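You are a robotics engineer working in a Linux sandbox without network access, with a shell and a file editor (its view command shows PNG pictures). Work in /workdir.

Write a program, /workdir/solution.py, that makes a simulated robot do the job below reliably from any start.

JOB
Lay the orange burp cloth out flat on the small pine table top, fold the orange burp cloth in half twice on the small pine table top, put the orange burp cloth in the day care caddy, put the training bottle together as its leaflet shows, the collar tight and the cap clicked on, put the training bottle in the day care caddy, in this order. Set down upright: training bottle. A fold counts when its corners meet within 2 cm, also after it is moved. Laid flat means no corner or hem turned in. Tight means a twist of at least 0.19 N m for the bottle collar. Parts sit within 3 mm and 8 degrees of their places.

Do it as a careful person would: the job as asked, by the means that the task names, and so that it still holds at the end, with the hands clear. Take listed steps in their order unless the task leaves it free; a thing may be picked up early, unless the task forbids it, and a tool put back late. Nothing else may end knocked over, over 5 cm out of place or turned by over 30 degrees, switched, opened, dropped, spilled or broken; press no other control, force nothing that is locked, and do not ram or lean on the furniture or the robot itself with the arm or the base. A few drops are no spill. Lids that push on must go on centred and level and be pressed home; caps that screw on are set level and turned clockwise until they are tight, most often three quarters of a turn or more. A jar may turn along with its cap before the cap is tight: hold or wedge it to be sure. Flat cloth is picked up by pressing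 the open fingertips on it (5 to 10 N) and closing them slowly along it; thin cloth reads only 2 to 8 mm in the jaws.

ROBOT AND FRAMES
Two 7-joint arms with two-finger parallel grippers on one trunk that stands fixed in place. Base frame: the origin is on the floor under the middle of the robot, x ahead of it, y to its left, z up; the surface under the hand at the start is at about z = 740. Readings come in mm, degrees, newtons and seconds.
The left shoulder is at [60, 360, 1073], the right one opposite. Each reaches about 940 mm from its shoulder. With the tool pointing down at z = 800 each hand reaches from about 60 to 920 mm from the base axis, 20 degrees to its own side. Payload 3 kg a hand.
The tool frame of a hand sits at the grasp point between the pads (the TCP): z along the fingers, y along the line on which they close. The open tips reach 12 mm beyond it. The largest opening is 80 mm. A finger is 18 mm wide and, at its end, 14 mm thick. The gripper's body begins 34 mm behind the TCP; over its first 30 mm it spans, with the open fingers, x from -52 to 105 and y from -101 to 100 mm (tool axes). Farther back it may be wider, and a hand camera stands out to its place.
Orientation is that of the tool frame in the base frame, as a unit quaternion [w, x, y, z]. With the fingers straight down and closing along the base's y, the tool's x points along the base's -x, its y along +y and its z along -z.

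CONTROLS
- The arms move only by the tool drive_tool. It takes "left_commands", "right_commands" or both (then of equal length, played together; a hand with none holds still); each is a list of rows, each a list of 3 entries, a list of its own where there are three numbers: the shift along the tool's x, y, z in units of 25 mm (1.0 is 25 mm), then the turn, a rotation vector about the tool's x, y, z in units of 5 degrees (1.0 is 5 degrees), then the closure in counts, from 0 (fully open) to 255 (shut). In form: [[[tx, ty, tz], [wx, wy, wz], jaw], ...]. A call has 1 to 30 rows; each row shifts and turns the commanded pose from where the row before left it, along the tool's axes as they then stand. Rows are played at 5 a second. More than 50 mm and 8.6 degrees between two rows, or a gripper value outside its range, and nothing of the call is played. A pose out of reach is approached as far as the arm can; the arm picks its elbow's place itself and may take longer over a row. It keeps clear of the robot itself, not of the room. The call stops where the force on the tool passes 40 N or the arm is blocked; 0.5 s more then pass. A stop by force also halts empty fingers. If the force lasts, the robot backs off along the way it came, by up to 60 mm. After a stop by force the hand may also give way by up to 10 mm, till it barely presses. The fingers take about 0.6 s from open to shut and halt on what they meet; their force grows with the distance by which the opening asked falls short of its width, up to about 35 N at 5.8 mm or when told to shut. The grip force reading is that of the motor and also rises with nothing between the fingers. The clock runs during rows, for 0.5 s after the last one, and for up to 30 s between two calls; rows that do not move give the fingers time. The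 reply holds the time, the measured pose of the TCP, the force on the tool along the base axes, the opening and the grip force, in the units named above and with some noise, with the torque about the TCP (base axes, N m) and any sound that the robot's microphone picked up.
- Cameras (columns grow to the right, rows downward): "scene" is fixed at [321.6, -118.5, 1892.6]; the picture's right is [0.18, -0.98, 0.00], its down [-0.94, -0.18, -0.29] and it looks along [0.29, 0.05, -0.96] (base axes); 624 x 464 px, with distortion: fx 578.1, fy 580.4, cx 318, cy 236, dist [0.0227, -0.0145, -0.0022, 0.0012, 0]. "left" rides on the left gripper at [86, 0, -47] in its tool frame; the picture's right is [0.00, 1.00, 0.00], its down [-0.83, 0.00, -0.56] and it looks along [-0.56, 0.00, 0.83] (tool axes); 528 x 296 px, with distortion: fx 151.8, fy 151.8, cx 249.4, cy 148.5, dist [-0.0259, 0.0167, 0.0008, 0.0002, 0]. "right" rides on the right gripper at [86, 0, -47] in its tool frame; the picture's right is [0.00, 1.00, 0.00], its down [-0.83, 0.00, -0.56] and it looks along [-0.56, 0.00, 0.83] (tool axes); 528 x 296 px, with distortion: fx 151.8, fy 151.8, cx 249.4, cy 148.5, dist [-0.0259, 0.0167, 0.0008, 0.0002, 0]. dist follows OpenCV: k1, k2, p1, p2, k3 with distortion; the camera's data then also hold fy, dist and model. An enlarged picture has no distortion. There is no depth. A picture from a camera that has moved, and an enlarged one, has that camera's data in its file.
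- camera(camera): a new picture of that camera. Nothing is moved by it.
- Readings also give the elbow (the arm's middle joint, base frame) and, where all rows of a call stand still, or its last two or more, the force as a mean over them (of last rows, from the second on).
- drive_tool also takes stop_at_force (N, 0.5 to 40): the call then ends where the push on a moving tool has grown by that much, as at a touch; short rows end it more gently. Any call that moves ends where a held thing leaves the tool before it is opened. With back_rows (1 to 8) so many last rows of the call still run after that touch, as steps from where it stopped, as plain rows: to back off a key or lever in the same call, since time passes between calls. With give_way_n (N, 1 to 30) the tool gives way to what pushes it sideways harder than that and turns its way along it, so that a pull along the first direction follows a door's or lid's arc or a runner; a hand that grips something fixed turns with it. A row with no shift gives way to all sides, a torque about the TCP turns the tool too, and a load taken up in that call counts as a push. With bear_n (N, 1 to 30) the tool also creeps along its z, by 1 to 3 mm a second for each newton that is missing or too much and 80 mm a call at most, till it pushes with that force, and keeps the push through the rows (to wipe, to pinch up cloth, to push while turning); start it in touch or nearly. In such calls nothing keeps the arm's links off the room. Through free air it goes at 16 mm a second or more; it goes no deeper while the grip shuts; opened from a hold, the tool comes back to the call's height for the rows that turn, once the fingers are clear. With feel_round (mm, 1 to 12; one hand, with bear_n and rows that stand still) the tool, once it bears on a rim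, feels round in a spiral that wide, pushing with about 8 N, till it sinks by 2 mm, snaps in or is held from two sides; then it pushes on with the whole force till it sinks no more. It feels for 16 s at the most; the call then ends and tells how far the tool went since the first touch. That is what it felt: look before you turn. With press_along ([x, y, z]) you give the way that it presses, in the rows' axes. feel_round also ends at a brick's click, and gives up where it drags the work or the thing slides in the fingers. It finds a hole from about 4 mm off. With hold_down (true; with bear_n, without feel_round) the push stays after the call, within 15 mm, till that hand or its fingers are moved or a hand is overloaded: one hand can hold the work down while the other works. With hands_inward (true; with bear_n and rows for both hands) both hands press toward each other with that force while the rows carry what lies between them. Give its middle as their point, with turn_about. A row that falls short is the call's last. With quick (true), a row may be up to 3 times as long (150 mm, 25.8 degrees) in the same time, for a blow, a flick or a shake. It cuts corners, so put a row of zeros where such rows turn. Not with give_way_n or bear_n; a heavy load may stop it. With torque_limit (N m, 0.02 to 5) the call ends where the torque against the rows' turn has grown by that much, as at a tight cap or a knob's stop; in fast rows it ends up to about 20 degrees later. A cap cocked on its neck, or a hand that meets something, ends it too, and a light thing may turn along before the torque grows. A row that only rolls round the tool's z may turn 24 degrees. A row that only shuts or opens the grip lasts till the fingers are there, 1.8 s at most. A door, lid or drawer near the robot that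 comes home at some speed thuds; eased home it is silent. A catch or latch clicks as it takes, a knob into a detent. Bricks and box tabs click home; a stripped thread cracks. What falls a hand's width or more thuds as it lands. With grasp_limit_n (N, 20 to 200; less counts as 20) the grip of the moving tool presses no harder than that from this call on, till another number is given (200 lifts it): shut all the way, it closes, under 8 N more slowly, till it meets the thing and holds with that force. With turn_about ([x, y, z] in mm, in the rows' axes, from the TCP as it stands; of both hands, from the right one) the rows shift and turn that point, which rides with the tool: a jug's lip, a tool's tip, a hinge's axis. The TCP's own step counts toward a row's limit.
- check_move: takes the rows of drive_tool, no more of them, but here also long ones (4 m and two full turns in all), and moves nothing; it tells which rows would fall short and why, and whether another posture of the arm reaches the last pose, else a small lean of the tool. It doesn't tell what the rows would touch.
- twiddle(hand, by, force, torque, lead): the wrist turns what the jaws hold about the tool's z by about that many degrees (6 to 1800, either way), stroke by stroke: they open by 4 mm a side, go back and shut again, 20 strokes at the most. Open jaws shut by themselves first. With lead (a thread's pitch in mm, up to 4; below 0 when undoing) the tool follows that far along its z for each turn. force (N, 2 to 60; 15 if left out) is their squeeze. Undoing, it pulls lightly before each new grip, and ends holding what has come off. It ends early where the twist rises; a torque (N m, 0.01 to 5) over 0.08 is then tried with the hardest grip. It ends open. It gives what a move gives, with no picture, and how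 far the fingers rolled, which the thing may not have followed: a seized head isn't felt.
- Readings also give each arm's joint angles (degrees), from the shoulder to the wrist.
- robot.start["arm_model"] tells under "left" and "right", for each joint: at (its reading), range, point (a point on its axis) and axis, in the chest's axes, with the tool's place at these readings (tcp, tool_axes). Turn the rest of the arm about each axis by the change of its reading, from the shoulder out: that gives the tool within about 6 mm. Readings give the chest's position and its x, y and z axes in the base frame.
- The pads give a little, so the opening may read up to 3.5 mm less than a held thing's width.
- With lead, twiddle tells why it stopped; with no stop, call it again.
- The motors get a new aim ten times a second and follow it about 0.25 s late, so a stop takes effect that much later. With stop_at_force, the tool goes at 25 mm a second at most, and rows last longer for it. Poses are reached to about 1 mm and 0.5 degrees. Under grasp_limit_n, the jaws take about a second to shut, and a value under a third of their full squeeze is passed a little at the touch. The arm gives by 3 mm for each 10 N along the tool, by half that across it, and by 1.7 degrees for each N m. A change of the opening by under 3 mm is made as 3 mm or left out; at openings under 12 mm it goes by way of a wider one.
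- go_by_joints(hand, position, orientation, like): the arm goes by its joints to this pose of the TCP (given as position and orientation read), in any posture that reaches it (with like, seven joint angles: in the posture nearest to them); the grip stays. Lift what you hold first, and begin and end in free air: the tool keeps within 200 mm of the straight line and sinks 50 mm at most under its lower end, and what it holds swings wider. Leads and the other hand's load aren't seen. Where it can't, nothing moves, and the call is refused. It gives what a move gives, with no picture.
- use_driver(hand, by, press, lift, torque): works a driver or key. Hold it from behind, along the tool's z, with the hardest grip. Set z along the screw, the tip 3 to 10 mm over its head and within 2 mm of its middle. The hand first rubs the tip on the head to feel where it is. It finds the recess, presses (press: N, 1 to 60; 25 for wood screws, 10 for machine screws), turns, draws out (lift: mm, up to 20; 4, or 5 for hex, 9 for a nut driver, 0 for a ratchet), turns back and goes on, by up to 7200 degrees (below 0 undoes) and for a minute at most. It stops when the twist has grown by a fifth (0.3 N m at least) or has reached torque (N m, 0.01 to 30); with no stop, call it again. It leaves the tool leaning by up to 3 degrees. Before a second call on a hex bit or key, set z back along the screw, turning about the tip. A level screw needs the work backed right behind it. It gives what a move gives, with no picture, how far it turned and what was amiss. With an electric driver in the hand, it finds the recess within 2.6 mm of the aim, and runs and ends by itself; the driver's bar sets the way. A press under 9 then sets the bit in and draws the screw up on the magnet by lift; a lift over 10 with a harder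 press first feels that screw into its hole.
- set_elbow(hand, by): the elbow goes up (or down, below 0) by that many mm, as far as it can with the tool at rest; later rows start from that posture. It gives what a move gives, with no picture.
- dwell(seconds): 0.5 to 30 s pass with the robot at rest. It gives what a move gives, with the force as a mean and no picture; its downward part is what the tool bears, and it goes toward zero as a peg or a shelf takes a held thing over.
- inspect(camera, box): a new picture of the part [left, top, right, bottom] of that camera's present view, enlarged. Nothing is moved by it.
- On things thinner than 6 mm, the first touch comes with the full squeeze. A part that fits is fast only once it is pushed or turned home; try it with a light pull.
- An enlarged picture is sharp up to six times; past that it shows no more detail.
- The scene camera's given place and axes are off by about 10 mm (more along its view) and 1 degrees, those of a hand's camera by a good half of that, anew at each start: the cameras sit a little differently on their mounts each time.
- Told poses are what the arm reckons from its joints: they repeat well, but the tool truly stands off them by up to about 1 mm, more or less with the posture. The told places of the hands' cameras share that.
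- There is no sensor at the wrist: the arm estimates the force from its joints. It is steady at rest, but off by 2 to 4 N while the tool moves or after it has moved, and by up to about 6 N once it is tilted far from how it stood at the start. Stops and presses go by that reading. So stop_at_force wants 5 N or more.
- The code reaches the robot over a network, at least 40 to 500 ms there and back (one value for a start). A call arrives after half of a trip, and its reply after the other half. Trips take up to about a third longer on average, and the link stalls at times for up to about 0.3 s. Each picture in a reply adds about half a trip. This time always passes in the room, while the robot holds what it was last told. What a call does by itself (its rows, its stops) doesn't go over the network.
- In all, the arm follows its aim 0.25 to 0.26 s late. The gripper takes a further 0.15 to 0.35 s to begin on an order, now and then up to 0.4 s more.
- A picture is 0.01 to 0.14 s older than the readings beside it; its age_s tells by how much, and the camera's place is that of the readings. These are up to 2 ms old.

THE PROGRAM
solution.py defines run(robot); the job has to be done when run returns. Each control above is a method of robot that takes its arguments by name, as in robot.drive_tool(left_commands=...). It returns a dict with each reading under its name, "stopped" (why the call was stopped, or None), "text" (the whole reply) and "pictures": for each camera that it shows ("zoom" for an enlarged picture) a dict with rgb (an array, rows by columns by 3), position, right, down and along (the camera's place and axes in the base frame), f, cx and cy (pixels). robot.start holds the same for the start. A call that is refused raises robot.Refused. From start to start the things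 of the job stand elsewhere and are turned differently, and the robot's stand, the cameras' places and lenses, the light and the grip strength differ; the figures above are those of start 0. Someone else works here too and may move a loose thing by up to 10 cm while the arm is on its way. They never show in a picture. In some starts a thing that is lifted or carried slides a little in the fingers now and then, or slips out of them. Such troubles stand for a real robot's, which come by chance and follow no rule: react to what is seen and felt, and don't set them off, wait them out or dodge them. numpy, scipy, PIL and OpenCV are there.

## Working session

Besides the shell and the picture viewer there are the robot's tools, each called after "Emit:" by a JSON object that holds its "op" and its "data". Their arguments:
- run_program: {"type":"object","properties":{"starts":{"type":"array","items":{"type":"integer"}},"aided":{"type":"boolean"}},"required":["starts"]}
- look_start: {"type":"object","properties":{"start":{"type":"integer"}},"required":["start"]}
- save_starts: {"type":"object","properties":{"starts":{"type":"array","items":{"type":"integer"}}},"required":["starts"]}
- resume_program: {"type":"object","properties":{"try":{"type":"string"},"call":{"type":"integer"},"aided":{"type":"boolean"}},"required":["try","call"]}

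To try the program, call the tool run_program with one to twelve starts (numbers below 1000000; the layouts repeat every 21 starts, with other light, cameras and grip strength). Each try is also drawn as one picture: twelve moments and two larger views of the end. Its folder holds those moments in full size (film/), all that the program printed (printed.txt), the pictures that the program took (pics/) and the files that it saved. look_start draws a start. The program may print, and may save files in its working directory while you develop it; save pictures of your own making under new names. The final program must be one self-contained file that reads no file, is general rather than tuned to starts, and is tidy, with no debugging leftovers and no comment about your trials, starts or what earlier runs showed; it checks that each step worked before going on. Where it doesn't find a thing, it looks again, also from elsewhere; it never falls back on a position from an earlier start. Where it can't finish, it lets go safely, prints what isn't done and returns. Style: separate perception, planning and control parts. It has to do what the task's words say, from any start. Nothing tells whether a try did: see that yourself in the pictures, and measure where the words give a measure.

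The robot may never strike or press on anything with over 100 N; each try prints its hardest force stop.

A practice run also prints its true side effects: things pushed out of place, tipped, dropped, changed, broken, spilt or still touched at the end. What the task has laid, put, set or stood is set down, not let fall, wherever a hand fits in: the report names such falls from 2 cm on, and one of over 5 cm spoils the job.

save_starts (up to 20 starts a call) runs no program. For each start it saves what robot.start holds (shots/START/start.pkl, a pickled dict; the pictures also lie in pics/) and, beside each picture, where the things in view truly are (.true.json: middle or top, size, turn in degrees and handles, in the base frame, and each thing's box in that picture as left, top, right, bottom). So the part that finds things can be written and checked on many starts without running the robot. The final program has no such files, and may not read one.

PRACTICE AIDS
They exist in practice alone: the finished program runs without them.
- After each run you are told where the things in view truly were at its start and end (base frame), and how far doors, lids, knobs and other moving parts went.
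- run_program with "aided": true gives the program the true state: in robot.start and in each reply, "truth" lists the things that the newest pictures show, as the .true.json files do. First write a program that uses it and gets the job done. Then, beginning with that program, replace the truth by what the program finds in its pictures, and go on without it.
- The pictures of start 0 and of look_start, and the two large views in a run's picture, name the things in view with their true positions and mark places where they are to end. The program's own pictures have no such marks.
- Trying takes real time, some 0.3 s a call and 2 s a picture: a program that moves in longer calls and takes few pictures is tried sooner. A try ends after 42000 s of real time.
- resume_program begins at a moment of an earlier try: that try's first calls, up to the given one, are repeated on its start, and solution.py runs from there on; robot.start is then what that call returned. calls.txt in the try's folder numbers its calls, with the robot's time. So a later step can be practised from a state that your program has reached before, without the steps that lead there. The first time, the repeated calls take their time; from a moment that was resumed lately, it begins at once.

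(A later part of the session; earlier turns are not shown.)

View /tmp/m.png

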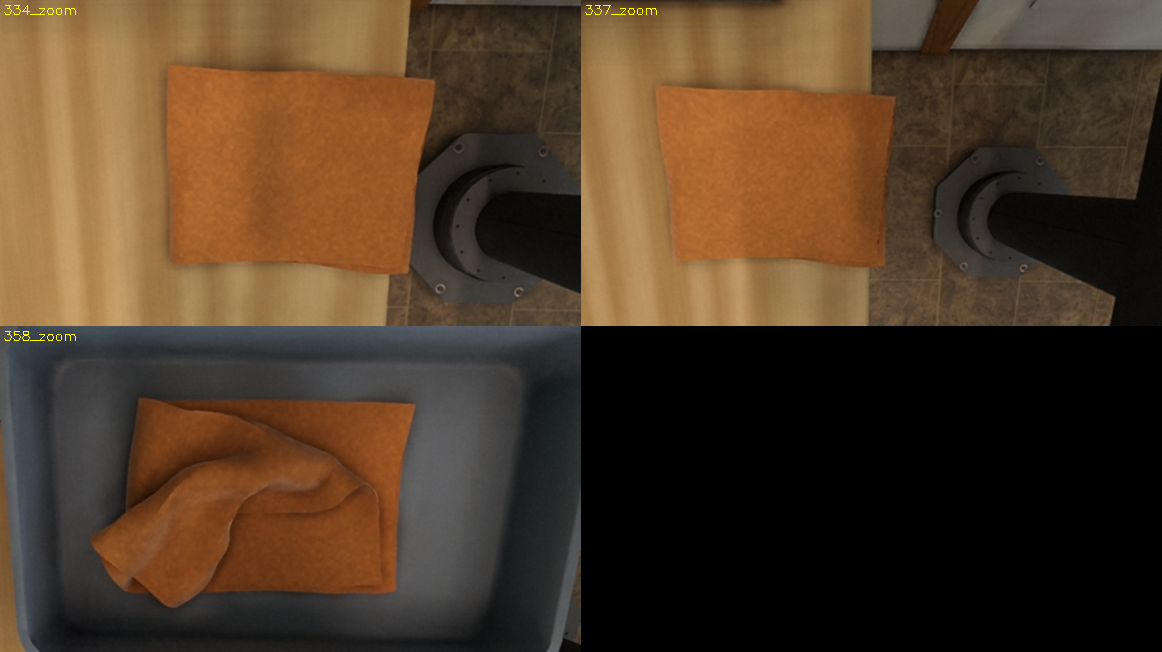

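```bash
cd /workdir; wc -l src/*.py; cat src/10_base.py src/20_control.py
```

```text
  115 src/10_base.py
  103 src/20_control.py
  222 src/30_vision.py
  257 src/40_things.py
  316 src/50_planning.py
  150 src/60_station.py
  221 src/70_cloth.py
  260 src/80_bottle.py
   31 src/90_run.py
 1675 total
"""Fold the burp cloth, assemble the training bottle and pack both into the day care caddy.

Millimetres, degrees and newtons in the base frame throughout. A hand's pose is the vector
(x, y, z, yaw, lean_x, lean_y): the fingers point down, are turned by yaw about the vertical,
and the wrist then leans toward (lean_x, lean_y) by that vector's length.
"""
from contextlib import suppress
from dataclasses import dataclass
from functools import cached_property
from itertools import combinations, product

import cv2
import numpy as np
from scipy import ndimage, optimize
from scipy.spatial.transform import Rotation

LEFT, RIGHT = "left", "right"
TABLE_Z = 740.0
TIP = 12.0
FULL_OPENING = 80.0
SHOULDER = {LEFT: np.array([60.0, 360.0, 1073.0]), RIGHT: np.array([60.0, -360.0, 1073.0])}
CAMERA_ON_TOOL = np.array([86.0, 0.0, -47.0])
CAMERA_AXES = np.array([[0.0, 1.0, 0.0], [-0.827, 0.0, -0.562], [-0.562, 0.0, 0.827]])
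TCP_IN_CAMERA = np.array([0.0, 44.7, 87.2])
PADS_IN_CAMERA, PAD_SPACING = np.array([-0.3, 42.2, 85.9]), 87.6
BEYOND_FINGERS, WHOLE_PICTURE = 0.26, 2.0


class Trouble(Exception):
    """A step did not have its intended effect."""


class Dropped(Trouble):
    """What a hand held has slipped out of it."""


# ======================================================================================
# Geometry
# ======================================================================================

def unit(vector):
    return np.asarray(vector, float) / np.linalg.norm(vector)


def heading(angle):
    return np.array([np.cos(np.radians(angle)), np.sin(np.radians(angle))])


def bearing(vector):
    return np.degrees(np.arctan2(vector[1], vector[0]))


def wrap(angle, around=0.0, period=360.0):
    return (angle - around + period / 2) % period - period / 2 + around


def turned(points, angle):
    """Level points (..., 2) turned about the origin."""
    cos, sin = heading(angle)
    return np.asarray(points, float) @ np.array([[cos, sin], [-sin, cos]])


def pose(xy, z, yaw=0.0, lean=(0.0, 0.0)):
    return np.array([xy[0], xy[1], z, yaw, lean[0], lean[1]], float)


def shifted(start, dx=0.0, dy=0.0, dz=0.0):
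    return start + np.array([dx, dy, dz, 0.0, 0.0, 0.0])


def leaning(lean):
    return Rotation.from_rotvec([-lean[1], lean[0], 0.0], degrees=True).as_matrix()


def tool_axes(hand_pose):
    """The tool's x, y and z axes as columns."""
    turn = Rotation.from_euler("z", hand_pose[3], degrees=True).as_matrix()
    return leaning(hand_pose[4:6]) @ turn @ np.diag([-1.0, 1.0, -1.0])


def middle_yaw(hand, xy):
    """The middle of the wrist's range of turn when the hand is over xy."""
    return bearing(np.asarray(xy)[:2] - SHOULDER[hand][:2]) + (45.0 if hand == RIGHT else -45.0)


def pose_from_reading(hand, position, quaternion):
    axes = Rotation.from_quat(np.roll(quaternion, -1)).as_matrix()
    up = -axes[:, 2]
    lean = np.degrees(np.arctan2(np.hypot(up[0], up[1]), up[2])) * heading(bearing(up))
    yaw = bearing(-(leaning(lean).T @ axes)[:, 0])
    return pose(position, position[2], wrap(yaw, middle_yaw(hand, position)), lean)


def camera_over(target, distance, yaw, tilt):
    """The pose that puts the hand camera straight over target, the tool tilted to bring it into view."""
    result = pose(target, 0.0, yaw, tilt * heading(yaw))
    result[:3] = np.asarray(target, float) + [0.0, 0.0, distance] - tool_axes(result) @ CAMERA_ON_TOOL
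    return result


def tool_points(model, angles):
    """The TCP and a point on each of the tool's axes, in the chest's frame, at these joint angles."""
    points = np.vstack([model["tcp"], model["tcp"] + 100 * np.array(model["tool_axes"])])
    for angle, at, axis, point in reversed(list(zip(angles, model["at"], model["axis"], model["point"]))):
        points = Rotation.from_rotvec(np.multiply(axis, angle - at), degrees=True).apply(points - point) + point
    return points


def twisted_posture(model, angles, twist):
    """The joint angles that keep the tool in place and have the third joint as near to twist as they can."""
    low, high = np.transpose(model["range"])
    start = tool_points(model, angles)
    guess = np.clip(angles + (twist - angles[2]) * np.array([-1, 0, 1, 0, 0, 0, 0]), low + 3, high - 3)
    return optimize.least_squares(lambda trial: np.r_[(tool_points(model, trial) - start).ravel(), trial[2] - twist],
                                  guess, bounds=(low + 2, high - 2)).x.tolist()


# ======================================================================================
# Control
# ======================================================================================

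class Arms:
    """Drives the hands through poses and keeps the latest readings."""

    ROWS_PER_CALL = 30

    def __init__(self, robot):
        self.robot = robot
        self.readings = dict(robot.start)
        self.asked_opening = {LEFT: FULL_OPENING, RIGHT: FULL_OPENING}

    def pose(self, hand):
        return pose_from_reading(hand, self.readings[hand + "_position"], self.readings[hand + "_orientation"])

    def opening(self, hand):
        return self.readings[hand + "_width"]

    @staticmethod
    def command(shift, turn, opening):
        return [(np.asarray(shift) / 25).tolist(), (np.asarray(turn) / 5).tolist(),
                float(np.clip(255 * (1 - opening / FULL_OPENING), 0, 255))]

    def drive(self, steps, **options):
        """Plays steps, hand -> [(shift, turn, opening)] in the tool's axes; returns why it stopped, or None."""
        for first in range(0, len(next(iter(steps.values()))), self.ROWS_PER_CALL):
            commands = {}
            for hand, rows in steps.items():
                rows = rows[first:first + self.ROWS_PER_CALL]
                commands[hand + "_commands"] = [self.command(*row) for row in rows]
                self.asked_opening[hand] = rows[-1][2]
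            self.readings.update(self.robot.drive_tool(**commands, **options))
            if "left the tool" in (self.readings["stopped"] or ""):
                raise Dropped("something slipped out of a hand")
            if self.readings["stopped"]:
                return self.readings["stopped"]
        return None

    def steps_along(self, hand, track, openings=None):
        track = [self.pose(hand), *track]
        axes = [tool_axes(p) for p in track]
        return [(axes[i].T @ (track[i + 1][:3] - track[i][:3]),
                 Rotation.from_matrix(axes[i].T @ axes[i + 1]).as_rotvec(degrees=True),
                 self.asked_opening[hand] if openings is None else openings[i])
                for i in range(len(track) - 1)]

    def can_follow(self, hand, track):
        rows = [self.command(*step) for step in self.steps_along(hand, track)]
        return "fall short" not in self.robot.check_move(**{hand + "_commands": rows})["text"]

    def follow(self, tracks, openings=None, **options):
        """Plays one row for each pose of the tracks, hand -> [pose]."""
        return self.drive({hand: self.steps_along(hand, track, openings) for hand, track in tracks.items()}, **options)

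    def try_move(self, ways, step=40.0, turn=8.0, rest=0, **options):
        """Moves the hands together along straight lines through their waypoints, hand -> [pose]."""
        tracks = {hand: [self.pose(hand)] for hand in ways}
        for goals in zip(*ways.values()):
            changes = [goal - track[-1] for goal, track in zip(goals, tracks.values())]
            count = int(np.ceil(max(max(np.linalg.norm(c[:3]) / step, (abs(c[3]) + np.hypot(*c[4:])) / turn, 1)
                                    for c in changes)))
            for change, track in zip(changes, tracks.values()):
                track.extend([track[-1] + change * i / count for i in range(1, count + 1)])
        return self.follow({hand: track[1:] + track[-1:] * rest for hand, track in tracks.items()}, **options)

    def is_at(self, goals, tolerance):
        misses = [self.pose(hand) - goal for hand, goal in goals.items()]
        return all(np.linalg.norm(miss[:3]) < tolerance and np.linalg.norm(miss[3:]) < tolerance + 1 for miss in misses)

    def move_together(self, goals, step=40.0, tolerance=3.0, **options):
        """Moves the hands straight to their goals, hand -> pose; raises Trouble if they do not get there."""
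        for _ in range(3):
            stopped = self.try_move({hand: [goal] for hand, goal in goals.items()}, step, **options)
            if self.is_at(goals, tolerance):
                return
            if stopped and "reach" not in stopped:
                break
        raise Trouble(f"a hand did not get where it was sent ({stopped or 'out of reach'})")

    def move(self, hand, *way, step=40.0, **options):
        for index, goal in enumerate(way, 1):
            if index == len(way) or not self.is_at({hand: goal}, 3.0):
                self.move_together({hand: goal}, step, **options)

    def straighten_right_arm(self, twist=-5.0):
        """Undoes, high in the air, the twist that the upper arm gathers and that would swing the elbow at the wall."""
        angles = self.readings["right_joint angles"]
        if self.pose(RIGHT)[2] > 930 and abs(angles[2] - twist) > 12:
            like = twisted_posture(self.robot.start["arm_model"][RIGHT], angles, twist)
            with suppress(self.robot.Refused):
                self.readings.update(self.robot.go_by_joints(hand=RIGHT, position=self.readings["right_position"],
                                                             orientation=self.readings["right_orientation"], like=like))

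    def hold(self, hands, rows, **options):
        """Rows that stand still, e.g. to let a press build up."""
        return self.drive({h: [((0, 0, 0), (0, 0, 0), self.asked_opening[h])] * rows for h in hands}, **options)

    def set_opening(self, hands, opening, rows=1, **options):
        return self.drive({h: [((0, 0, 0), (0, 0, 0), opening)] * rows for h in hands}, **options)
```

```bash
cd /workdir; cat src/50_planning.py src/60_station.py
```

```text
# ======================================================================================
# Planning
# ======================================================================================

NEAREST, FARTHEST, YAW_RANGE = 225.0, 700.0, 157.0
SAFE_Z, HOVER_Z, ON_CLOTH_Z = 1090.0, 850.0, 753.0
PITCHES = (0, 7, -7, 14, -14, 20, -20, 27, 34)
REST = {LEFT: pose((400, 380), SAFE_Z, -90), RIGHT: pose((420, -320), SAFE_Z, 90)}


@dataclass(frozen=True)
class Grip:
    """How a part is held: the TCP's height over its base, its width there, and the opening before the hold."""
    height: float
    width: float
    opening: float


GRIPS = {BOTTLE: Grip(92, 41.5, 66), BAND: Grip(23, 64, 80), RING: Grip(13.5, 59, 78), VENT: Grip(27, 22, 42),
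         NIPPLE: Grip(33, 10.5, 40), COLLAR: Grip(22, 52.5, 72), CAP: Grip(28, 46, 66), WHOLE: Grip(124, 51, 72)}


def stretch(hand, hand_pose):
    """The distance from the shoulder to the wrist."""
    along = tool_axes(hand_pose)[:, 2]
    flange = hand_pose[:3] - 207 * along - SHOULDER[hand]
    return np.linalg.norm(flange - 88 * unit(flange - (flange @ along) * along))


def in_reach(hand, *poses, nearest=NEAREST):
    return all(nearest <= stretch(hand, p) <= FARTHEST and abs(p[3] - middle_yaw(hand, p)) <= YAW_RANGE + 0.1
               for p in poses)


def within_yaw_range(hand, hand_pose):
    middle = middle_yaw(hand, hand_pose)
    return pose(hand_pose, hand_pose[2], np.clip(hand_pose[3], middle - YAW_RANGE, middle + YAW_RANGE), hand_pose[4:])


def plan_lookout(hand, camera_xy, distance, yaw, tilt):
    """The pose for a view from straight over camera_xy, or of the same spot from as near as the arm reaches."""
    outward = unit(np.asarray(camera_xy) - SHOULDER[hand][:2])
    for offset in np.outer(sorted(range(-400, 300, 10), key=abs), outward):
        squint = np.degrees(np.arctan(offset @ heading(yaw) / distance))
        goal = within_yaw_range(hand, camera_over([*(camera_xy + offset), TABLE_Z], distance, yaw, tilt + squint))
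        if NEAREST <= stretch(hand, goal) <= FARTHEST - 10:
            return goal
    raise Trouble("a place on the table is out of the cameras' reach")


def between(start, goal, step=25.0, turn=10.0):
    """Poses along the straight way from start to goal, without start."""
    change = goal - start
    count = int(np.ceil(max(np.linalg.norm(change[:3]) / step, (abs(change[3]) + np.hypot(*change[4:])) / turn, 1)))
    return [start + change * i / count for i in range(1, count + 1)]


def hand_boxes(opening, load=None):
    """The hand, and the part that it holds, as boxes in the tool's axes: (low corner, high corner)."""
    half = opening / 2
    boxes = [((-9, -half - 14, -12), (9, half + 14, TIP)), ((-11, -half - 34, -34), (11, half + 34, -12)),
             ((-32, -101, -100), (32, 101, -34)), ((-52, -45, -100), (110, 45, -34)), ((-60, -60, -300), (60, 60, -100))]
    if load:
        boxes.append(((-load.span, -load.span, GRIPS[load].height - load.height),
                      (load.span, load.span, GRIPS[load].height)))
    return np.array(boxes, float)


def shadow_of_hand(hand_pose):
    """Points round a hand, with a margin, and under it: the other hand comes down from above to its side."""
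    circle = heading(np.arange(0.0, 360.0, 20.0)).T
    outlines = [(circle * [48, 115], -70), (circle * [55, 55] + [70, 0], -70), (circle * 80, -150), (circle * 90, -300)]
    body = np.concatenate([np.c_[xy, np.full(len(xy), z)] for xy, z in outlines]) @ tool_axes(hand_pose).T
    return np.concatenate([body + hand_pose[:3] - [0, 0, drop] for drop in range(0, 250, 50)])


def clearance(points, poses, boxes):
    """The least distance between the obstacle points and the hand's boxes at any of the poses."""
    least = np.inf
    for hand_pose in poses:
        near = points[np.linalg.norm(points[:, :2] - hand_pose[:2], axis=1) < 220]
        local = ((near - hand_pose[:3]) @ tool_axes(hand_pose))[:, None]
        gaps = np.maximum(np.maximum(boxes[:, 0] - local, local - boxes[:, 1]), 0)
        least = min(least, np.linalg.norm(gaps, axis=2).min(initial=np.inf))
    return least


def first_clear(hand, ways, points, boxes):
    """The first of the ways, each a list of poses, that is within reach and clear of the obstacle points."""
    for way in ways:
        track = [way[0], *(p for a, b in zip(way, way[1:]) for p in between(a, b))]
        if in_reach(hand, *way, nearest=190.0) and clearance(points, track, boxes) > 4:
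            return way
    raise Trouble(f"there is no room for the {hand} hand at the cloth")


@dataclass
class Scene:
    """Where things are: places holds the parts that stand on the table, fitted those that are on the bottle."""
    table: Box
    caddy: Box
    leaflet: Box
    places: dict
    fitted: tuple = ()
    handles: float = 0.0

    @property
    def stack_top(self):
        return max([TABLE_Z + BOTTLE.height] + [SEAT_Z[part] + part.height for part in self.fitted if part is not RING])

    def marks(self, part):
        """The parts, with their base heights, by which a thing that stands on the table is best seen."""
        on_it = self.fitted if part in (BOTTLE, WHOLE) else ()
        return [(mark, SEAT_Z[mark]) for mark in (BAND, RING) if mark in on_it] or [(part, TABLE_Z)]

    def ring_z(self, part):
        """The height of the handle ring if it is, or is on, that part."""
        return dict(self.marks(part)).get(RING)

    @property
    def front(self):
        return self.table.low[0]

    def obstacles(self, without=()):
        """Points on everything that a hand could run into."""
        line = np.linspace(-1, 1, 23)
        rim = np.concatenate([self.caddy.point(a, b) for a, b in ((line, 1), (line, -1), (1, line), (-1, line))])
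        layers = [(rim, CADDY_RIM_Z), (rim, TABLE_Z + 30)]
        layers += [(self.leaflet.point(depth, line), TABLE_Z + LEAFLET_HEIGHT * (1 - abs(depth)))
                   for depth in np.linspace(-1, 0.4, 15)]
        next_door = np.c_[self.table.centre[0] + line * TABLE_SIZE[0] / 2, np.full(len(line), self.table.high[1])]
        layers += [(next_door + [0, aside], TABLE_Z + 36) for aside in (35, 70, 105)]
        layers += [(next_door[14:] + [0, 125], TABLE_Z + height) for height in range(60, 280, 40)]
        circle = heading(np.arange(0.0, 360.0, 20.0)).T
        for part, place in self.places.items():
            if part in without:
                continue
            layers += [(place + radius * circle, TABLE_Z + height) for radius, height in part.profile]
            if part in (BOTTLE, WHOLE):
                layers += [(place + 30 * circle, z) for z in np.linspace(TABLE_Z + 20, self.stack_top, 6)]
            if self.ring_z(part):
                layers += [(place + np.outer([-radius, radius], heading(self.handles)), self.ring_z(part) + height)
                           for radius, height in ((42, 6), (55, 16), (58, 34))]
        return np.concatenate([np.c_[xy, np.full(len(xy), z)] for xy, z in layers])


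def plan_route(scene, start, goal, boxes, without=()):
    """Waypoints up, across and down: as low as is clear, if need be by way of the lane before the leaflet."""
    points, lane = scene.obstacles(without), scene.leaflet.low[0] - 130
    lowest = max(start[2], goal[2])
    for z in [*np.arange(lowest, SAFE_Z, 20.0), max(lowest, SAFE_Z)]:
        first, last = (pose(p, z, p[3], p[4:]) for p in (start, goal))
        detour = [shifted(p, dx=min(0.0, lane - p[0])) for p in (first, last)]
        for way in ([first, last], [first, *detour, last]):
            if clearance(points, [p for a, b in zip(way, way[1:]) for p in between(a, b)], boxes) > 10:
                return [*way, goal]
    return [first, last, goal]


def gripping(place, z, yaw, pitch):
    """A pose whose wrist leans about the jaw axis only, so that an upright part stays upright at any yaw."""
    return pose(place, z, yaw, pitch * heading(yaw))


def plan_grasp(scene, hand, part, place, near_yaw, pitches=PITCHES, handles=None):
    """The pose in which to take a part from place, or to leave it there, and its clearance; None if out of reach."""
    points, boxes = scene.obstacles([part]), hand_boxes(GRIPS[part].opening)
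    z, options = TABLE_Z + GRIPS[part].height, []
    for pitch in pitches:
        for yaw in middle_yaw(hand, place) + np.arange(-150.0, 151.0, 10.0):
            grasp = gripping(place, z + 0.15 * abs(pitch), yaw, pitch)
            askew = 0.0 if handles is None else abs(wrap(yaw - handles, period=180.0))
            if askew <= 35 and in_reach(hand, grasp, shifted(grasp, dz=100), nearest=190.0):
                room = clearance(points, [grasp, shifted(grasp, dz=40)], boxes)
                cost = -min(room, 8) * 3 - min(room, 25) + abs(pitch) + 0.02 * abs(yaw - near_yaw) + 0.1 * askew
                options.append((cost, grasp, room))
        if options and pitch == 0 and min(options, key=lambda option: option[0])[2] > 8:
            break
    return min(options, key=lambda option: option[0])[1:] if options else None


def plan_flat_cloth(scene):
    """Where the cloth is to lie flat: square to the table, between the caddy, the leaflet and the front edge."""
    x = min(max(540.0, scene.front + 170), scene.leaflet.low[0] - CLOTH_SIZE[0] / 2 - 50)
    return Box(np.array([x, scene.caddy.high[1] + 42 + CLOTH_SIZE[1] / 2]), CLOTH_SIZE)


def cloth_zone_gap(scene, part, places):
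    """How far a part at these places stays clear of all that the cloth and the hands sweep while folding."""
    flat = plan_flat_cloth(scene)
    low, high = np.array([scene.front - 100, flat.low[1]]), flat.high + 14
    gap = Box((low + high) / 2, high - low).distance(places)
    if part is not BOTTLE:
        return gap - part.span - 4
    camera_lane = Box(np.array([flat.centre[0] + 20, flat.high[1]]), np.array([250.0, 190.0]))
    return np.minimum(gap - 85, camera_lane.distance(places) - part.span - 8)


def free_places(scene, part):
    """Places on the left half of the table with the room that a part would have there."""
    grid = Grid(scene.table.low + [45, 420], scene.table.high - [100, 35], 10.0)
    places = grid.xy.reshape(-1, 2)
    room = scene.leaflet.distance(places) - 110
    for other, place in scene.places.items():
        if other is not part:
            room = np.minimum(room, np.linalg.norm(places - place, axis=1) - other.span - part.span - 30 * (other is BOTTLE))
    distance = np.linalg.norm(places - SHOULDER[LEFT][:2], axis=1)
    easy = (distance > 315) & (distance < 760)
    return places[easy], room[easy]


def plan_parking(scene, part, keep_cloth_zone=True):
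    """A free place for a part, near to where it stands."""
    places, room = free_places(scene, part)
    if keep_cloth_zone:
        room = np.where(cloth_zone_gap(scene, part, places) > 5, room, -np.inf)
    way = np.linalg.norm(places - scene.places[part], axis=1)
    best = np.argmax(np.minimum(room, 40) - 0.04 * way)
    if room[best] < 5:
        raise Trouble(f"there is no room to set the {part.name} aside")
    return places[best]


def plan_bench(scene):
    """Where the bottle is put together: clear of everything and within easy reach of both hands."""
    places, room = free_places(scene, BOTTLE)
    wanted = np.array([max(scene.front + 110, 460.0), 0.0])
    return places[np.argmax(np.minimum(room, 70) - 0.2 * np.linalg.norm(places - wanted, axis=1))]


def plan_corner_pull(scene, cloth, flat, corners):
    """For each hand, where its shut fingertips press on its corner and where they slide it; corners: hand -> index."""
    points, boxes, ways = scene.obstacles(), hand_boxes(0.0), {}
    for hand, index in corners.items():
        opposite, side = (index + 2) % 4, 1 if hand == LEFT else -1
        ends = [(c[index], unit(c[opposite] - c[index])) for c in (cloth.corners, flat.corners)]
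        aside, back = np.array([0.0, -side]), unit(SHOULDER[hand][:2] - cloth.corners[index])
        leans = [np.zeros(2)] + [angle * way for angle in (8, 16, 22) for way in (aside, back, unit(aside + back))]
        choices = sorted(product(range(28, 70, 4), leans, (90, 45, 135, 0, -45)),
                         key=lambda choice: 2 * choice[0] + np.linalg.norm(choice[1]) + 20 * (choice[2] < 0))
        options = ([pose(corner + inset * inward, ON_CLOTH_Z + 0.15 * np.linalg.norm(lean), -side * yaw, lean)
                    for corner, inward in ends] for inset, lean, yaw in choices)
        ways[hand] = first_clear(hand, options, points, boxes)
        points = np.concatenate([points, shadow_of_hand(ways[hand][0])])
    return ways


def plan_spreading(scene, cloth, flat):
    """The next pull: along the diagonal that needs it most or, if there is no room for that, at the near corners."""
    misses = np.linalg.norm(cloth.corners - flat.corners, axis=1)
    diagonals = sorted(({RIGHT: 0, LEFT: 2}, {RIGHT: 1, LEFT: 3}), key=lambda pair: (
        np.linalg.norm(cloth.corners[pair[RIGHT]] - cloth.corners[pair[LEFT]]) - misses[[*pair.values()]].max()))
    for pair in diagonals:
        if misses[[*pair.values()]].max() > 25 or pair is diagonals[0]:
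            with suppress(Trouble):
                return plan_corner_pull(scene, cloth, flat, pair)
    return plan_corner_pull(scene, cloth, flat, {RIGHT: 0, LEFT: 3})


def plan_first_fold(scene, cloth):
    """For each hand, the pinch on the cloth's middle line, then the way that lays both halves down together."""
    middles = {RIGHT: cloth.corners[:2].mean(0), LEFT: cloth.corners[2:].mean(0)}
    across = unit(middles[LEFT] - middles[RIGHT])
    along, points, ways = turned(across, -90.0), scene.obstacles(), {}
    stations = ((0, 0), (0, 135), (-130, 135), (-130, 118), (-80, 98), (30, 30), (70, 11), (100, 19))
    for hand, outward, short in ((LEFT, across, 7.0), (RIGHT, -across, 5.0)):
        options = ([pose(middles[hand] + (ahead - short) * along - inset * outward, ON_CLOTH_Z + 0.15 * lean + up,
                         bearing(-outward), -lean * outward) for ahead, up in stations]
                   for inset in (16, 24, 32) for lean in (0, 8, 16, 22))
        ways[hand] = first_clear(hand, options, points, hand_boxes(48.0))
    return ways


def scooping(tip, roll, opening=0.0):
    """The pose, jaws along x and wrist leaning back by roll, that has the near finger's inner tip at tip."""
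    result = pose(tip, tip[2], 90.0, (-roll, 0.0))
    result[:3] += tool_axes(result) @ [0.0, -opening / 2, -TIP]
    return result


def plan_scoop(front, y, roll):
    """Places for the near fingertip: down before the table, in under the overhanging hems, up onto the top."""
    depth = FULL_OPENING * np.sin(np.radians(roll)) - 5
    stations = ((-39, 80), (-39, 0), (-35, -0.55 * depth), (-23, -0.83 * depth), (-4.5, -depth), (-1.5, -5), (1.5, 4),
                (7.5, 5))
    return [np.array([front + ahead, y, TABLE_Z + up]) for ahead, up in stations]


def plan_second_fold(held, goal):
    """The way on which the scooped hems roll over from the fingertips' place held to goal."""
    return [scooping(held + [15, 0, 31], 10), scooping(held + [60, 0, 52], -8), scooping(held + [130, 0, 52], -15),
            scooping(goal + [-50, 0, 23], 0), scooping(goal, 0)]


def plan_laying_in(caddy, hanging):
    """The way that lays the cloth, which hangs that far from the fingertips, along the far half of the caddy."""
    first = CADDY_SIZE[0] / 2 - CADDY_WALL - 30
    last = first - hanging - 15
    stations = ((first, 254), (first, hanging + 8), (first - 25, hanging - 15), (last + 20, 46), (last, 14),
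                (last - 40, 14))
    return [pose(caddy.centre + turned([along, 16.0], caddy.yaw), CADDY_FLOOR_Z + up + TIP, 90 + caddy.yaw)
            for along, up in stations]


def plan_standing_in(caddy, cloth):
    """The pose in which the right hand leaves the bottle in the caddy, between its near wall and the cloth."""
    wall = CADDY_WALL - CADDY_SIZE[0] / 2
    hems = turned(cloth.outline - caddy.centre, -caddy.yaw)[:, 0].min()
    place = caddy.centre + turned([np.clip((wall + hems) / 2, wall + 44, wall + 62), 0.0], caddy.yaw)
    for pitch in (0, 7, 14, 20):
        release = gripping(place, CADDY_FLOOR_Z + GRIPS[WHOLE].height + 0.15 * pitch, 0.0, pitch)
        if in_reach(RIGHT, release, shifted(release, dz=100)):
            break
    return release


# ======================================================================================
# The job: looking around and moving about
# ======================================================================================

class Station:
    """The robot at its table, with what it knows of the scene."""

    def __init__(self, robot):
        self.arms = Arms(robot)
        self.eyes = Eyes(robot, self.arms)
        self.scene = None
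        self.load = {LEFT: None, RIGHT: None}

    def travel(self, hand, goal, opening=None, step=40.0):
        load = self.load[hand]
        widest = max(self.arms.opening(hand), opening or 0.0)
        route = plan_route(self.scene, self.arms.pose(hand), goal, hand_boxes(widest, load), [load])
        if opening is not None:
            self.arms.asked_opening[hand] = opening
        if hand == RIGHT:
            self.arms.straighten_right_arm()
            for waypoint in route[:-1]:
                if not self.arms.is_at({hand: waypoint}, 3.0):
                    self.arms.move(hand, waypoint, step=step)
                    self.arms.straighten_right_arm()
            route = route[-1:]
        self.arms.move(hand, *route, step=step)

    def rest(self, *hands):
        for hand in hands:
            if np.linalg.norm(self.arms.pose(hand) - REST[hand]) > 10:
                self.travel(hand, REST[hand])

    def look_down(self, hand, camera_xy, distance, yaw, tilt, *window):
        self.travel(hand, plan_lookout(hand, camera_xy, distance, yaw, tilt), FULL_OPENING)
        return self.eyes.look(hand, *window)

    def calibrate(self):
        """Learns both hand cameras; returns the views taken for that."""
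        hands, pictures = {LEFT: 210.0, RIGHT: -190.0}, {LEFT: [], RIGHT: []}
        self.arms.move_together({hand: pose(self.arms.pose(hand), SAFE_Z) for hand in hands})
        for yaw, tilt in ((0, 22), (-55, 22), (0, 0), (55, 22)):
            self.arms.move_together({hand: camera_over([470.0, y, TABLE_Z], 390.0, yaw, tilt)
                                     for hand, y in hands.items()}, rest=1)
            for hand in hands:
                pictures[hand].append(self.eyes.picture(hand))
        return [view for hand in hands for view in self.eyes.calibrate(hand, pictures[hand])]

    def survey(self):
        views = self.calibrate()
        self.arms.move(LEFT, REST[LEFT])
        table = self.search("table", find_table, views, [(540, -100), (400, 0)], 390.0, 15.0)
        x, y = max(table.low[0] + 130, 440.0), table.centre[1]
        leaflet = self.search("leaflet", lambda seen: find_leaflet(seen[-1:], table), [],
                              [(x, y), (x + 60, y + 60), (x, y - 80)], 390.0, 0.0)
        self.scene = Scene(table, Box(table.centre, np.zeros(2)), leaflet, {})
        self.locate_caddy()
        self.rest(RIGHT)
        self.locate_parts(PARTS)

    def search(self, name, finder, views, lookouts, distance, tilt):
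        """Runs finder on the views at hand, then with more that the right hand takes from high up."""
        for lookout in [None] * bool(views) + lookouts:
            if lookout is not None:
                self.arms.try_move({RIGHT: [camera_over([*lookout, TABLE_Z], distance, 0.0, tilt)]}, rest=1)
                views = views + [self.eyes.look(RIGHT)]
            found = finder(views)
            if found is not None:
                return found
        raise Trouble(f"the {name} was not found")

    def locate_caddy(self):
        table = self.scene.table
        for along, across in ((200, 170), (140, 260), (260, 240)):
            view = self.look_down(RIGHT, np.maximum(table.low + [along, across], [480, -420]), 390.0, 0.0, 22.0)
            caddy = find_caddy([view], table)
            if caddy is not None:
                self.scene.caddy = caddy
                return
        raise Trouble("the caddy was not found")

    def look_into_caddy(self):
        """The cloth as it lies in the caddy."""
        caddy = self.scene.caddy
        for along in (0.3, 0.0, 0.5):
            view = self.look_down(RIGHT, caddy.point(along, 0), 300.0, 90.0, 22.0, caddy.centre, CADDY_SIZE / 2 + 10)
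            cloth = find_cloth(view, caddy.centre, CADDY_SIZE / 2 + 10, {}, CADDY_FLOOR_Z + 6)
            if cloth is not None and caddy.distance(cloth.outline).max() < 0:
                return cloth
        raise Trouble("the cloth does not lie in the caddy")

    def locate_parts(self, parts):
        """Finds upright parts on the table with the left hand's camera, from more sides while one is missing."""
        table, missing = self.scene.table, list(parts)
        low, high = table.low + [0, 250], table.high + [-60, 10]
        for lookouts in (((170, -170), (340, -170)), ((120, -20), (400, -40)), ((150, -400), (300, -380))):
            views = [self.look_down(LEFT, (table.low[0] + along, table.high[1] + across), 400.0, -90.0, 20.0,
                                    (table.low[0] + along, table.high[1] + across - 40), np.array([280, 210]))
                     for along, across in lookouts]
            for part in list(missing):
                if self.note_part(views, part, low, high, 0.35):
                    missing.remove(part)
            if not missing:
                return
        raise Trouble(f"the {missing[0].name} was not found standing on the table")

    def note_part(self, views, part, low, high, least):
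        """Notes where a part stands if the views show it well enough between these corners; returns whether they do."""
        scene, marks = self.scene, self.scene.marks(part)
        taken = [scene.places[COLLAR]] if part is CAP and COLLAR in scene.places else []
        place, score = find_upright(views, marks, low, high, taken=taken)
        if score < (least if marks[0][0] is part else 0.6 * least):
            return False
        scene.places[part] = place
        if scene.ring_z(part):
            scene.handles = find_handles(views, place, scene.ring_z(part))
        return True

    def sight(self, hand, part):
        """Looks from where the hand is at the place of a part; returns whether it stands there, and notes just where."""
        place = self.scene.places[part]
        view = self.eyes.look(hand, place, 62.0, (TABLE_Z, TABLE_Z + part.height))
        return self.note_part([view], part, place - 20, place + 21, 0.3)

    def touch_down(self, hand, lowest, force=5.0, step=1.5):
        """Lowers a hand till it touches something or its TCP is at lowest; returns whether it touched."""
        here = self.arms.pose(hand)
        goal = pose(here, lowest, here[3], here[4:])
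        return self.arms.try_move({hand: [goal]}, step=step, stop_at_force=force) is not None

    def lift(self, hands, by, step=30.0):
        """Takes the push off slowly, then goes straight up."""
        poses = {hand: self.arms.pose(hand) for hand in hands}
        self.arms.try_move({hand: [shifted(p, dz=10)] for hand, p in poses.items()}, step=5.0)
        self.arms.try_move({hand: [shifted(p, dz=by)] for hand, p in poses.items()}, step=step)

    def let_go(self):
        """Sets down whatever the hands hold and takes them clear."""
        for hand in (LEFT, RIGHT):
            with suppress(Trouble):
                if self.arms.asked_opening[hand] == 0 and self.arms.opening(hand) > 0.6:
                    self.touch_down(hand, TABLE_Z + TIP + 5, force=6.0, step=5.0)
                    self.arms.set_opening([hand], min(self.arms.opening(hand) + 20, FULL_OPENING))
            with suppress(Trouble):
                self.load[hand] = None
                self.lift([hand], max(10.0, 980.0 - self.arms.pose(hand)[2]))
                if self.scene:
                    self.rest(hand)
```

```bash
cd /workdir; cat src/70_cloth.py
```

```text
# ======================================================================================
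# The job: the cloth
# ======================================================================================

STRIP_SIZE = CLOTH_SIZE * [0.5, 1.0]
FOLDED_SIZE = CLOTH_SIZE / 2
OVERHANG = 14.0


class ClothWork:
    """Spreads the cloth, folds it twice and lays it into the caddy."""

    def __init__(self, station):
        self.station, self.arms, self.eyes, self.scene = station, station.arms, station.eyes, station.scene
        self.cloth = None

    # ---------------------------------------------------------------- looking at it and sliding it

    def look(self, expected=None, yaw=0.0, distance=340.0):
        """Measures the cloth from above: close up where it is expected, else from high over the table."""
        table, places = self.scene.table, self.scene.places
        self.station.rest(LEFT)
        if expected is not None:
            half = (expected.high - expected.low) / 2 + 45
            view = self.station.look_down(RIGHT, expected.centre, distance, yaw, 22.0, expected.centre, half)
            self.cloth = find_cloth(view, expected.centre, half, places)
            if self.cloth is not None:
                return self.cloth
        x, y = max(self.scene.front + 230, 500.0), table.centre[1]
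        for lookout in ((x, y), (x - 100, y), (x + 80, y), (x, y - 150), (x, y + 150)):
            view = self.station.look_down(RIGHT, lookout, 440.0, 0.0, 20.0)
            rough = find_cloth(view, table.centre, TABLE_SIZE / 2 + [80, 0], places)
            if rough is not None:
                centre, half = rough.box.centre, (rough.box.high - rough.box.low) / 2 + 25
                self.cloth = find_cloth(self.eyes.look(RIGHT, centre, half), centre, half, places) or rough
                return self.cloth
        raise Trouble("the cloth was not found")

    def press(self, starts, opening):
        """Sets the fingertips on the cloth, unless a last look shows that it has moved; returns whether it did."""
        for hand in (hand for hand in (RIGHT, LEFT) if hand in starts):
            self.station.travel(hand, pose(starts[hand], HOVER_Z, starts[hand][3], starts[hand][4:]), opening)
        if any(cloth_has_moved(self.eyes.look(hand), self.cloth, start[:2]) for hand, start in starts.items()):
            return False
        self.arms.move_together({hand: shifted(start, dz=36) for hand, start in starts.items()}, step=25.0)
        self.arms.try_move({hand: [shifted(start, dz=12)] for hand, start in starts.items()}, step=8.0)
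        for hand in starts:
            self.station.touch_down(hand, ON_CLOTH_Z - 15)
        return True

    def slide(self, ways, opening, step):
        """Presses on the cloth at the first pose of each way and slides it through the others."""
        if not self.press({hand: way[0] for hand, way in ways.items()}, opening):
            return
        self.arms.hold(ways, 2, bear_n=5)
        for leg in range(1, len(next(iter(ways.values())))):
            goals = {hand: [pose(way[leg], self.arms.pose(hand)[2], way[leg][3], way[leg][4:])] for hand, way in ways.items()}
            self.arms.try_move(goals, step=step, turn=4.0, bear_n=5)
        self.station.lift(ways, HOVER_Z - ON_CLOTH_Z)

    # ---------------------------------------------------------------- spreading it

    def lies_flat(self, least_area):
        corners = self.cloth.corners
        sides = np.linalg.norm(np.roll(corners, -1, axis=0) - corners, axis=1)
        diagonals = np.linalg.norm(corners[:2] - corners[2:], axis=1)
        return (self.cloth.area > least_area * CLOTH_SIZE.prod() and np.abs(sides - np.tile(CLOTH_SIZE, 2)).max() < 8
                and diagonals.min() > np.linalg.norm(CLOTH_SIZE) - 10)

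    def lay_flat(self):
        """Pulls opposite corners apart, one diagonal at a time, till the cloth lies flat where it is to be folded."""
        flat = plan_flat_cloth(self.scene)
        self.look()
        for pulls in range(9):
            misses = np.linalg.norm(self.cloth.corners - flat.corners, axis=1)
            if self.lies_flat(0.96 if pulls < 3 else 0.94) and misses.max() < 25 and self.cloth.box.low[1] > flat.low[1] - 9:
                return
            self.slide(plan_spreading(self.scene, self.cloth, flat), 0.0, 6.0)
            self.look(flat, distance=380.0)
        raise Trouble("the cloth did not come to lie flat")

    # ---------------------------------------------------------------- folding it

    def pinch(self, hands, opening):
        """Closes the fingertips along the cloth that they press on; returns whether all hands hold some of it."""
        self.arms.hold(hands, 3, bear_n=11, grasp_limit_n=200)
        for _ in range(3):
            widths = [*np.arange(opening - 8, 1, -8.0), 0.0, 0.0, 0.0]
            still = {hand: [((0, 0, 0), (0, 0, 0), width) for width in widths] for hand in hands}
            if self.arms.drive(still, bear_n=11) is None:
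                break
            opening = max(self.arms.opening(hand) for hand in hands)
        return all(0.6 < self.arms.opening(hand) < 9 for hand in hands)

    def pinched_evenly(self, hand):
        """Whether the two halves reach equally far from the pinch, with no pleat in either."""
        here, view = self.arms.pose(hand), self.eyes.look(hand)
        start = here[:2] + 14 * heading(here[3])
        near, far = (find_hem(view, start, self.cloth.box.yaw + turn, 16.0) for turn in (180.0, 0.0))
        return min(near, far) > 102 and abs(far - near - 11) < 10

    def fold_once(self):
        """Lifts the cloth by its middle line and lays the two hanging halves down on each other."""
        for _ in range(5):
            ways = plan_first_fold(self.scene, self.cloth)
            if self.press({hand: way[0] for hand, way in ways.items()}, 48.0):
                if self.pinch(ways, 48.0) and all(self.pinched_evenly(hand) for hand in ways):
                    break
                self.arms.set_opening(ways, 48.0, rows=3, bear_n=5)
                self.station.lift(ways, HOVER_Z - ON_CLOTH_Z)
            self.lay_flat()
        else:
            raise Trouble("the cloth could not be pinched up evenly")
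        self.arms.try_move({hand: [shifted(way[0], dz=10)] for hand, way in ways.items()}, step=5.0)
        for leg in range(1, len(ways[RIGHT]) - 1):
            self.arms.try_move({hand: [way[leg]] for hand, way in ways.items()}, step=14.0)
        self.arms.set_opening(ways, 14.0)
        self.arms.try_move({hand: way[-1:] for hand, way in ways.items()}, step=6.0)
        self.station.lift(ways, 130.0)
        self.check_fold(self.look(Box(self.cloth.box.centre + [10, 0], STRIP_SIZE)), STRIP_SIZE)

    @staticmethod
    def check_fold(cloth, size):
        if np.abs(np.sort(cloth.box.size) - size).max() > 20 or cloth.area < 0.85 * size.prod():
            raise Trouble("the corners of the fold do not meet")

    def turn_to_edge(self, turn):
        """Turns the cloth by about that angle so that it lies lengthways, its near hems just over the front edge."""
        length, y = self.cloth.box.size.max(), max(self.scene.caddy.high[1] + 135, -110.0)
        pivot = np.array([self.scene.front + max(length / 2, 150.0), max(y, self.scene.caddy.high[1] + length / 2 + 30)])
        for _ in range(6):
            box = self.cloth.box
            lengthways = box.yaw + (0.0 if box.size[0] > box.size[1] else 90.0)
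            turn = wrap(-lengthways, turn, 180.0)
            goal = np.array([self.scene.front - OVERHANG + box.size.max() / 2, y])
            if abs(turn) < 20:
                overhang = self.measure_overhang()
                if abs(turn) < 2.5 and abs(overhang - OVERHANG) < 3 and abs(box.centre[1] - y) < 20:
                    return overhang
                goal[0] = box.centre[0] + overhang - OVERHANG
            way = [(box.centre, 0.0)] + [(pivot, 0.1 * turn), (pivot, turn)] * int(abs(turn) >= 20) + [(goal, turn)]
            self.slide({RIGHT: [pose(xy, ON_CLOTH_Z, yaw) for xy, yaw in way]}, 78.0, 8.0 if abs(turn) >= 20 else 3.0)
            turn = turn if np.linalg.norm(self.arms.pose(RIGHT)[:2] - box.centre) < 1 else 0.0
            self.look(Box(goal, np.sort(box.size)[::-1]), 90.0, 280.0)
        raise Trouble("the cloth could not be brought to the table's edge")

    def measure_overhang(self):
        """How far the hems stand out over the front edge, seen from straight above it."""
        box = self.cloth.box
        edge = np.array([self.scene.front, box.centre[1]])
        view = self.station.look_down(RIGHT, np.maximum(edge, [270, -999]), 230.0, 90.0, 22.0, edge, np.array([60, 135]))
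        self.scene.table.centre[0] += find_front_edge(view, self.scene.table, edge[1]) - self.scene.front
        return find_hem(view, np.array([self.scene.front + 60, edge[1]]), 180.0, 100.0) - 60

    def scoop(self, y):
        """Grips the overhanging hems from below and above; returns where the fingertips are, or None if it missed."""
        for roll in (25.0, 22.0, 19.0, 16.0):
            tips = plan_scoop(self.scene.front, y, roll)
            way = [scooping(tip, roll, FULL_OPENING) for tip in tips]
            self.station.travel(RIGHT, way[0], FULL_OPENING)
            if self.arms.can_follow(RIGHT, [shifted(p, dx=-4) for p in way]):
                break
        else:
            raise Trouble("the table's front edge is out of reach")
        self.arms.move(RIGHT, way[1], step=20.0)
        if self.arms.try_move({RIGHT: way[2:]}, step=7.0) is None:
            widths = list(np.linspace(FULL_OPENING, 0, 9)[1:])
            self.arms.follow({RIGHT: [scooping(tips[-1], roll, w) for w in [FULL_OPENING] * 2 + widths]},
                             widths + [0.0, 0.0], grasp_limit_n=200)
            if self.arms.opening(RIGHT) > 1.0:
                return tips[-1]
            self.arms.set_opening([RIGHT], 30.0)
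        here = self.arms.pose(RIGHT)
        self.arms.try_move({RIGHT: [shifted(here, dx=min(0.0, way[0][0] - here[0]), dz=15), way[0]]}, step=10.0)
        return None

    def scoop_at_edge(self, turn, corner, aside):
        """Turns the hems to the edge and grips them that far left of a corner; returns the tips and the overhang."""
        for _ in range(3):
            overhang = self.turn_to_edge(turn)
            held = self.scoop(self.cloth.corners[corner, 1] + aside)
            if held is not None:
                return held, overhang
            turn = 0.0
            self.look(self.cloth.box, 90.0, 280.0)
        raise Trouble("the cloth's hems could not be gripped")

    def fold_again(self):
        """Takes one end of the strip and rolls it over onto the other end."""
        held, overhang = self.scoop_at_edge(90.0, 0, 56.0)
        far_corner = self.cloth.corners[1]
        goal = np.array([far_corner[0] - overhang - 14, far_corner[1] + 58, TABLE_Z + 16])
        self.arms.try_move({RIGHT: plan_second_fold(held, goal)}, step=16.0, turn=7.0)
        self.arms.set_opening([RIGHT], 50.0, rows=2)
        self.arms.try_move({RIGHT: [shifted(self.arms.pose(RIGHT), dx=48)]}, step=7.0)
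        self.station.lift([RIGHT], 100.0)
        self.check_fold(self.look(Box(far_corner + [-93, 68], FOLDED_SIZE[::-1]), 90.0, 280.0), FOLDED_SIZE)

    def fold(self):
        self.fold_once()
        self.fold_again()

    # ---------------------------------------------------------------- packing it

    def pack(self):
        """Takes the folded cloth by all its hems, so that they stay together, and lays it into the caddy."""
        self.station.locate_caddy()
        held, overhang = self.scoop_at_edge(180.0, 3, -52.0)
        up = [scooping(held + [ahead, 0, rise], roll)
              for ahead, rise, roll in ((10, 50, 10), (60, 120, 0), (130, 175, 0), (150, 250, 0))]
        self.arms.try_move({RIGHT: up}, step=16.0)
        way = plan_laying_in(self.scene.caddy, FOLDED_SIZE[1] - overhang - 7.5)
        self.arms.straighten_right_arm(-15.0)
        self.arms.move(RIGHT, way[0], step=25.0)
        self.arms.try_move({RIGHT: way[1:-1]}, step=12.0)
        self.arms.set_opening([RIGHT], 44.0)
        self.arms.try_move({RIGHT: way[-1:]}, step=7.0)
        self.station.lift([RIGHT], 150.0)
        self.check_fold(self.station.look_into_caddy(), FOLDED_SIZE)
```

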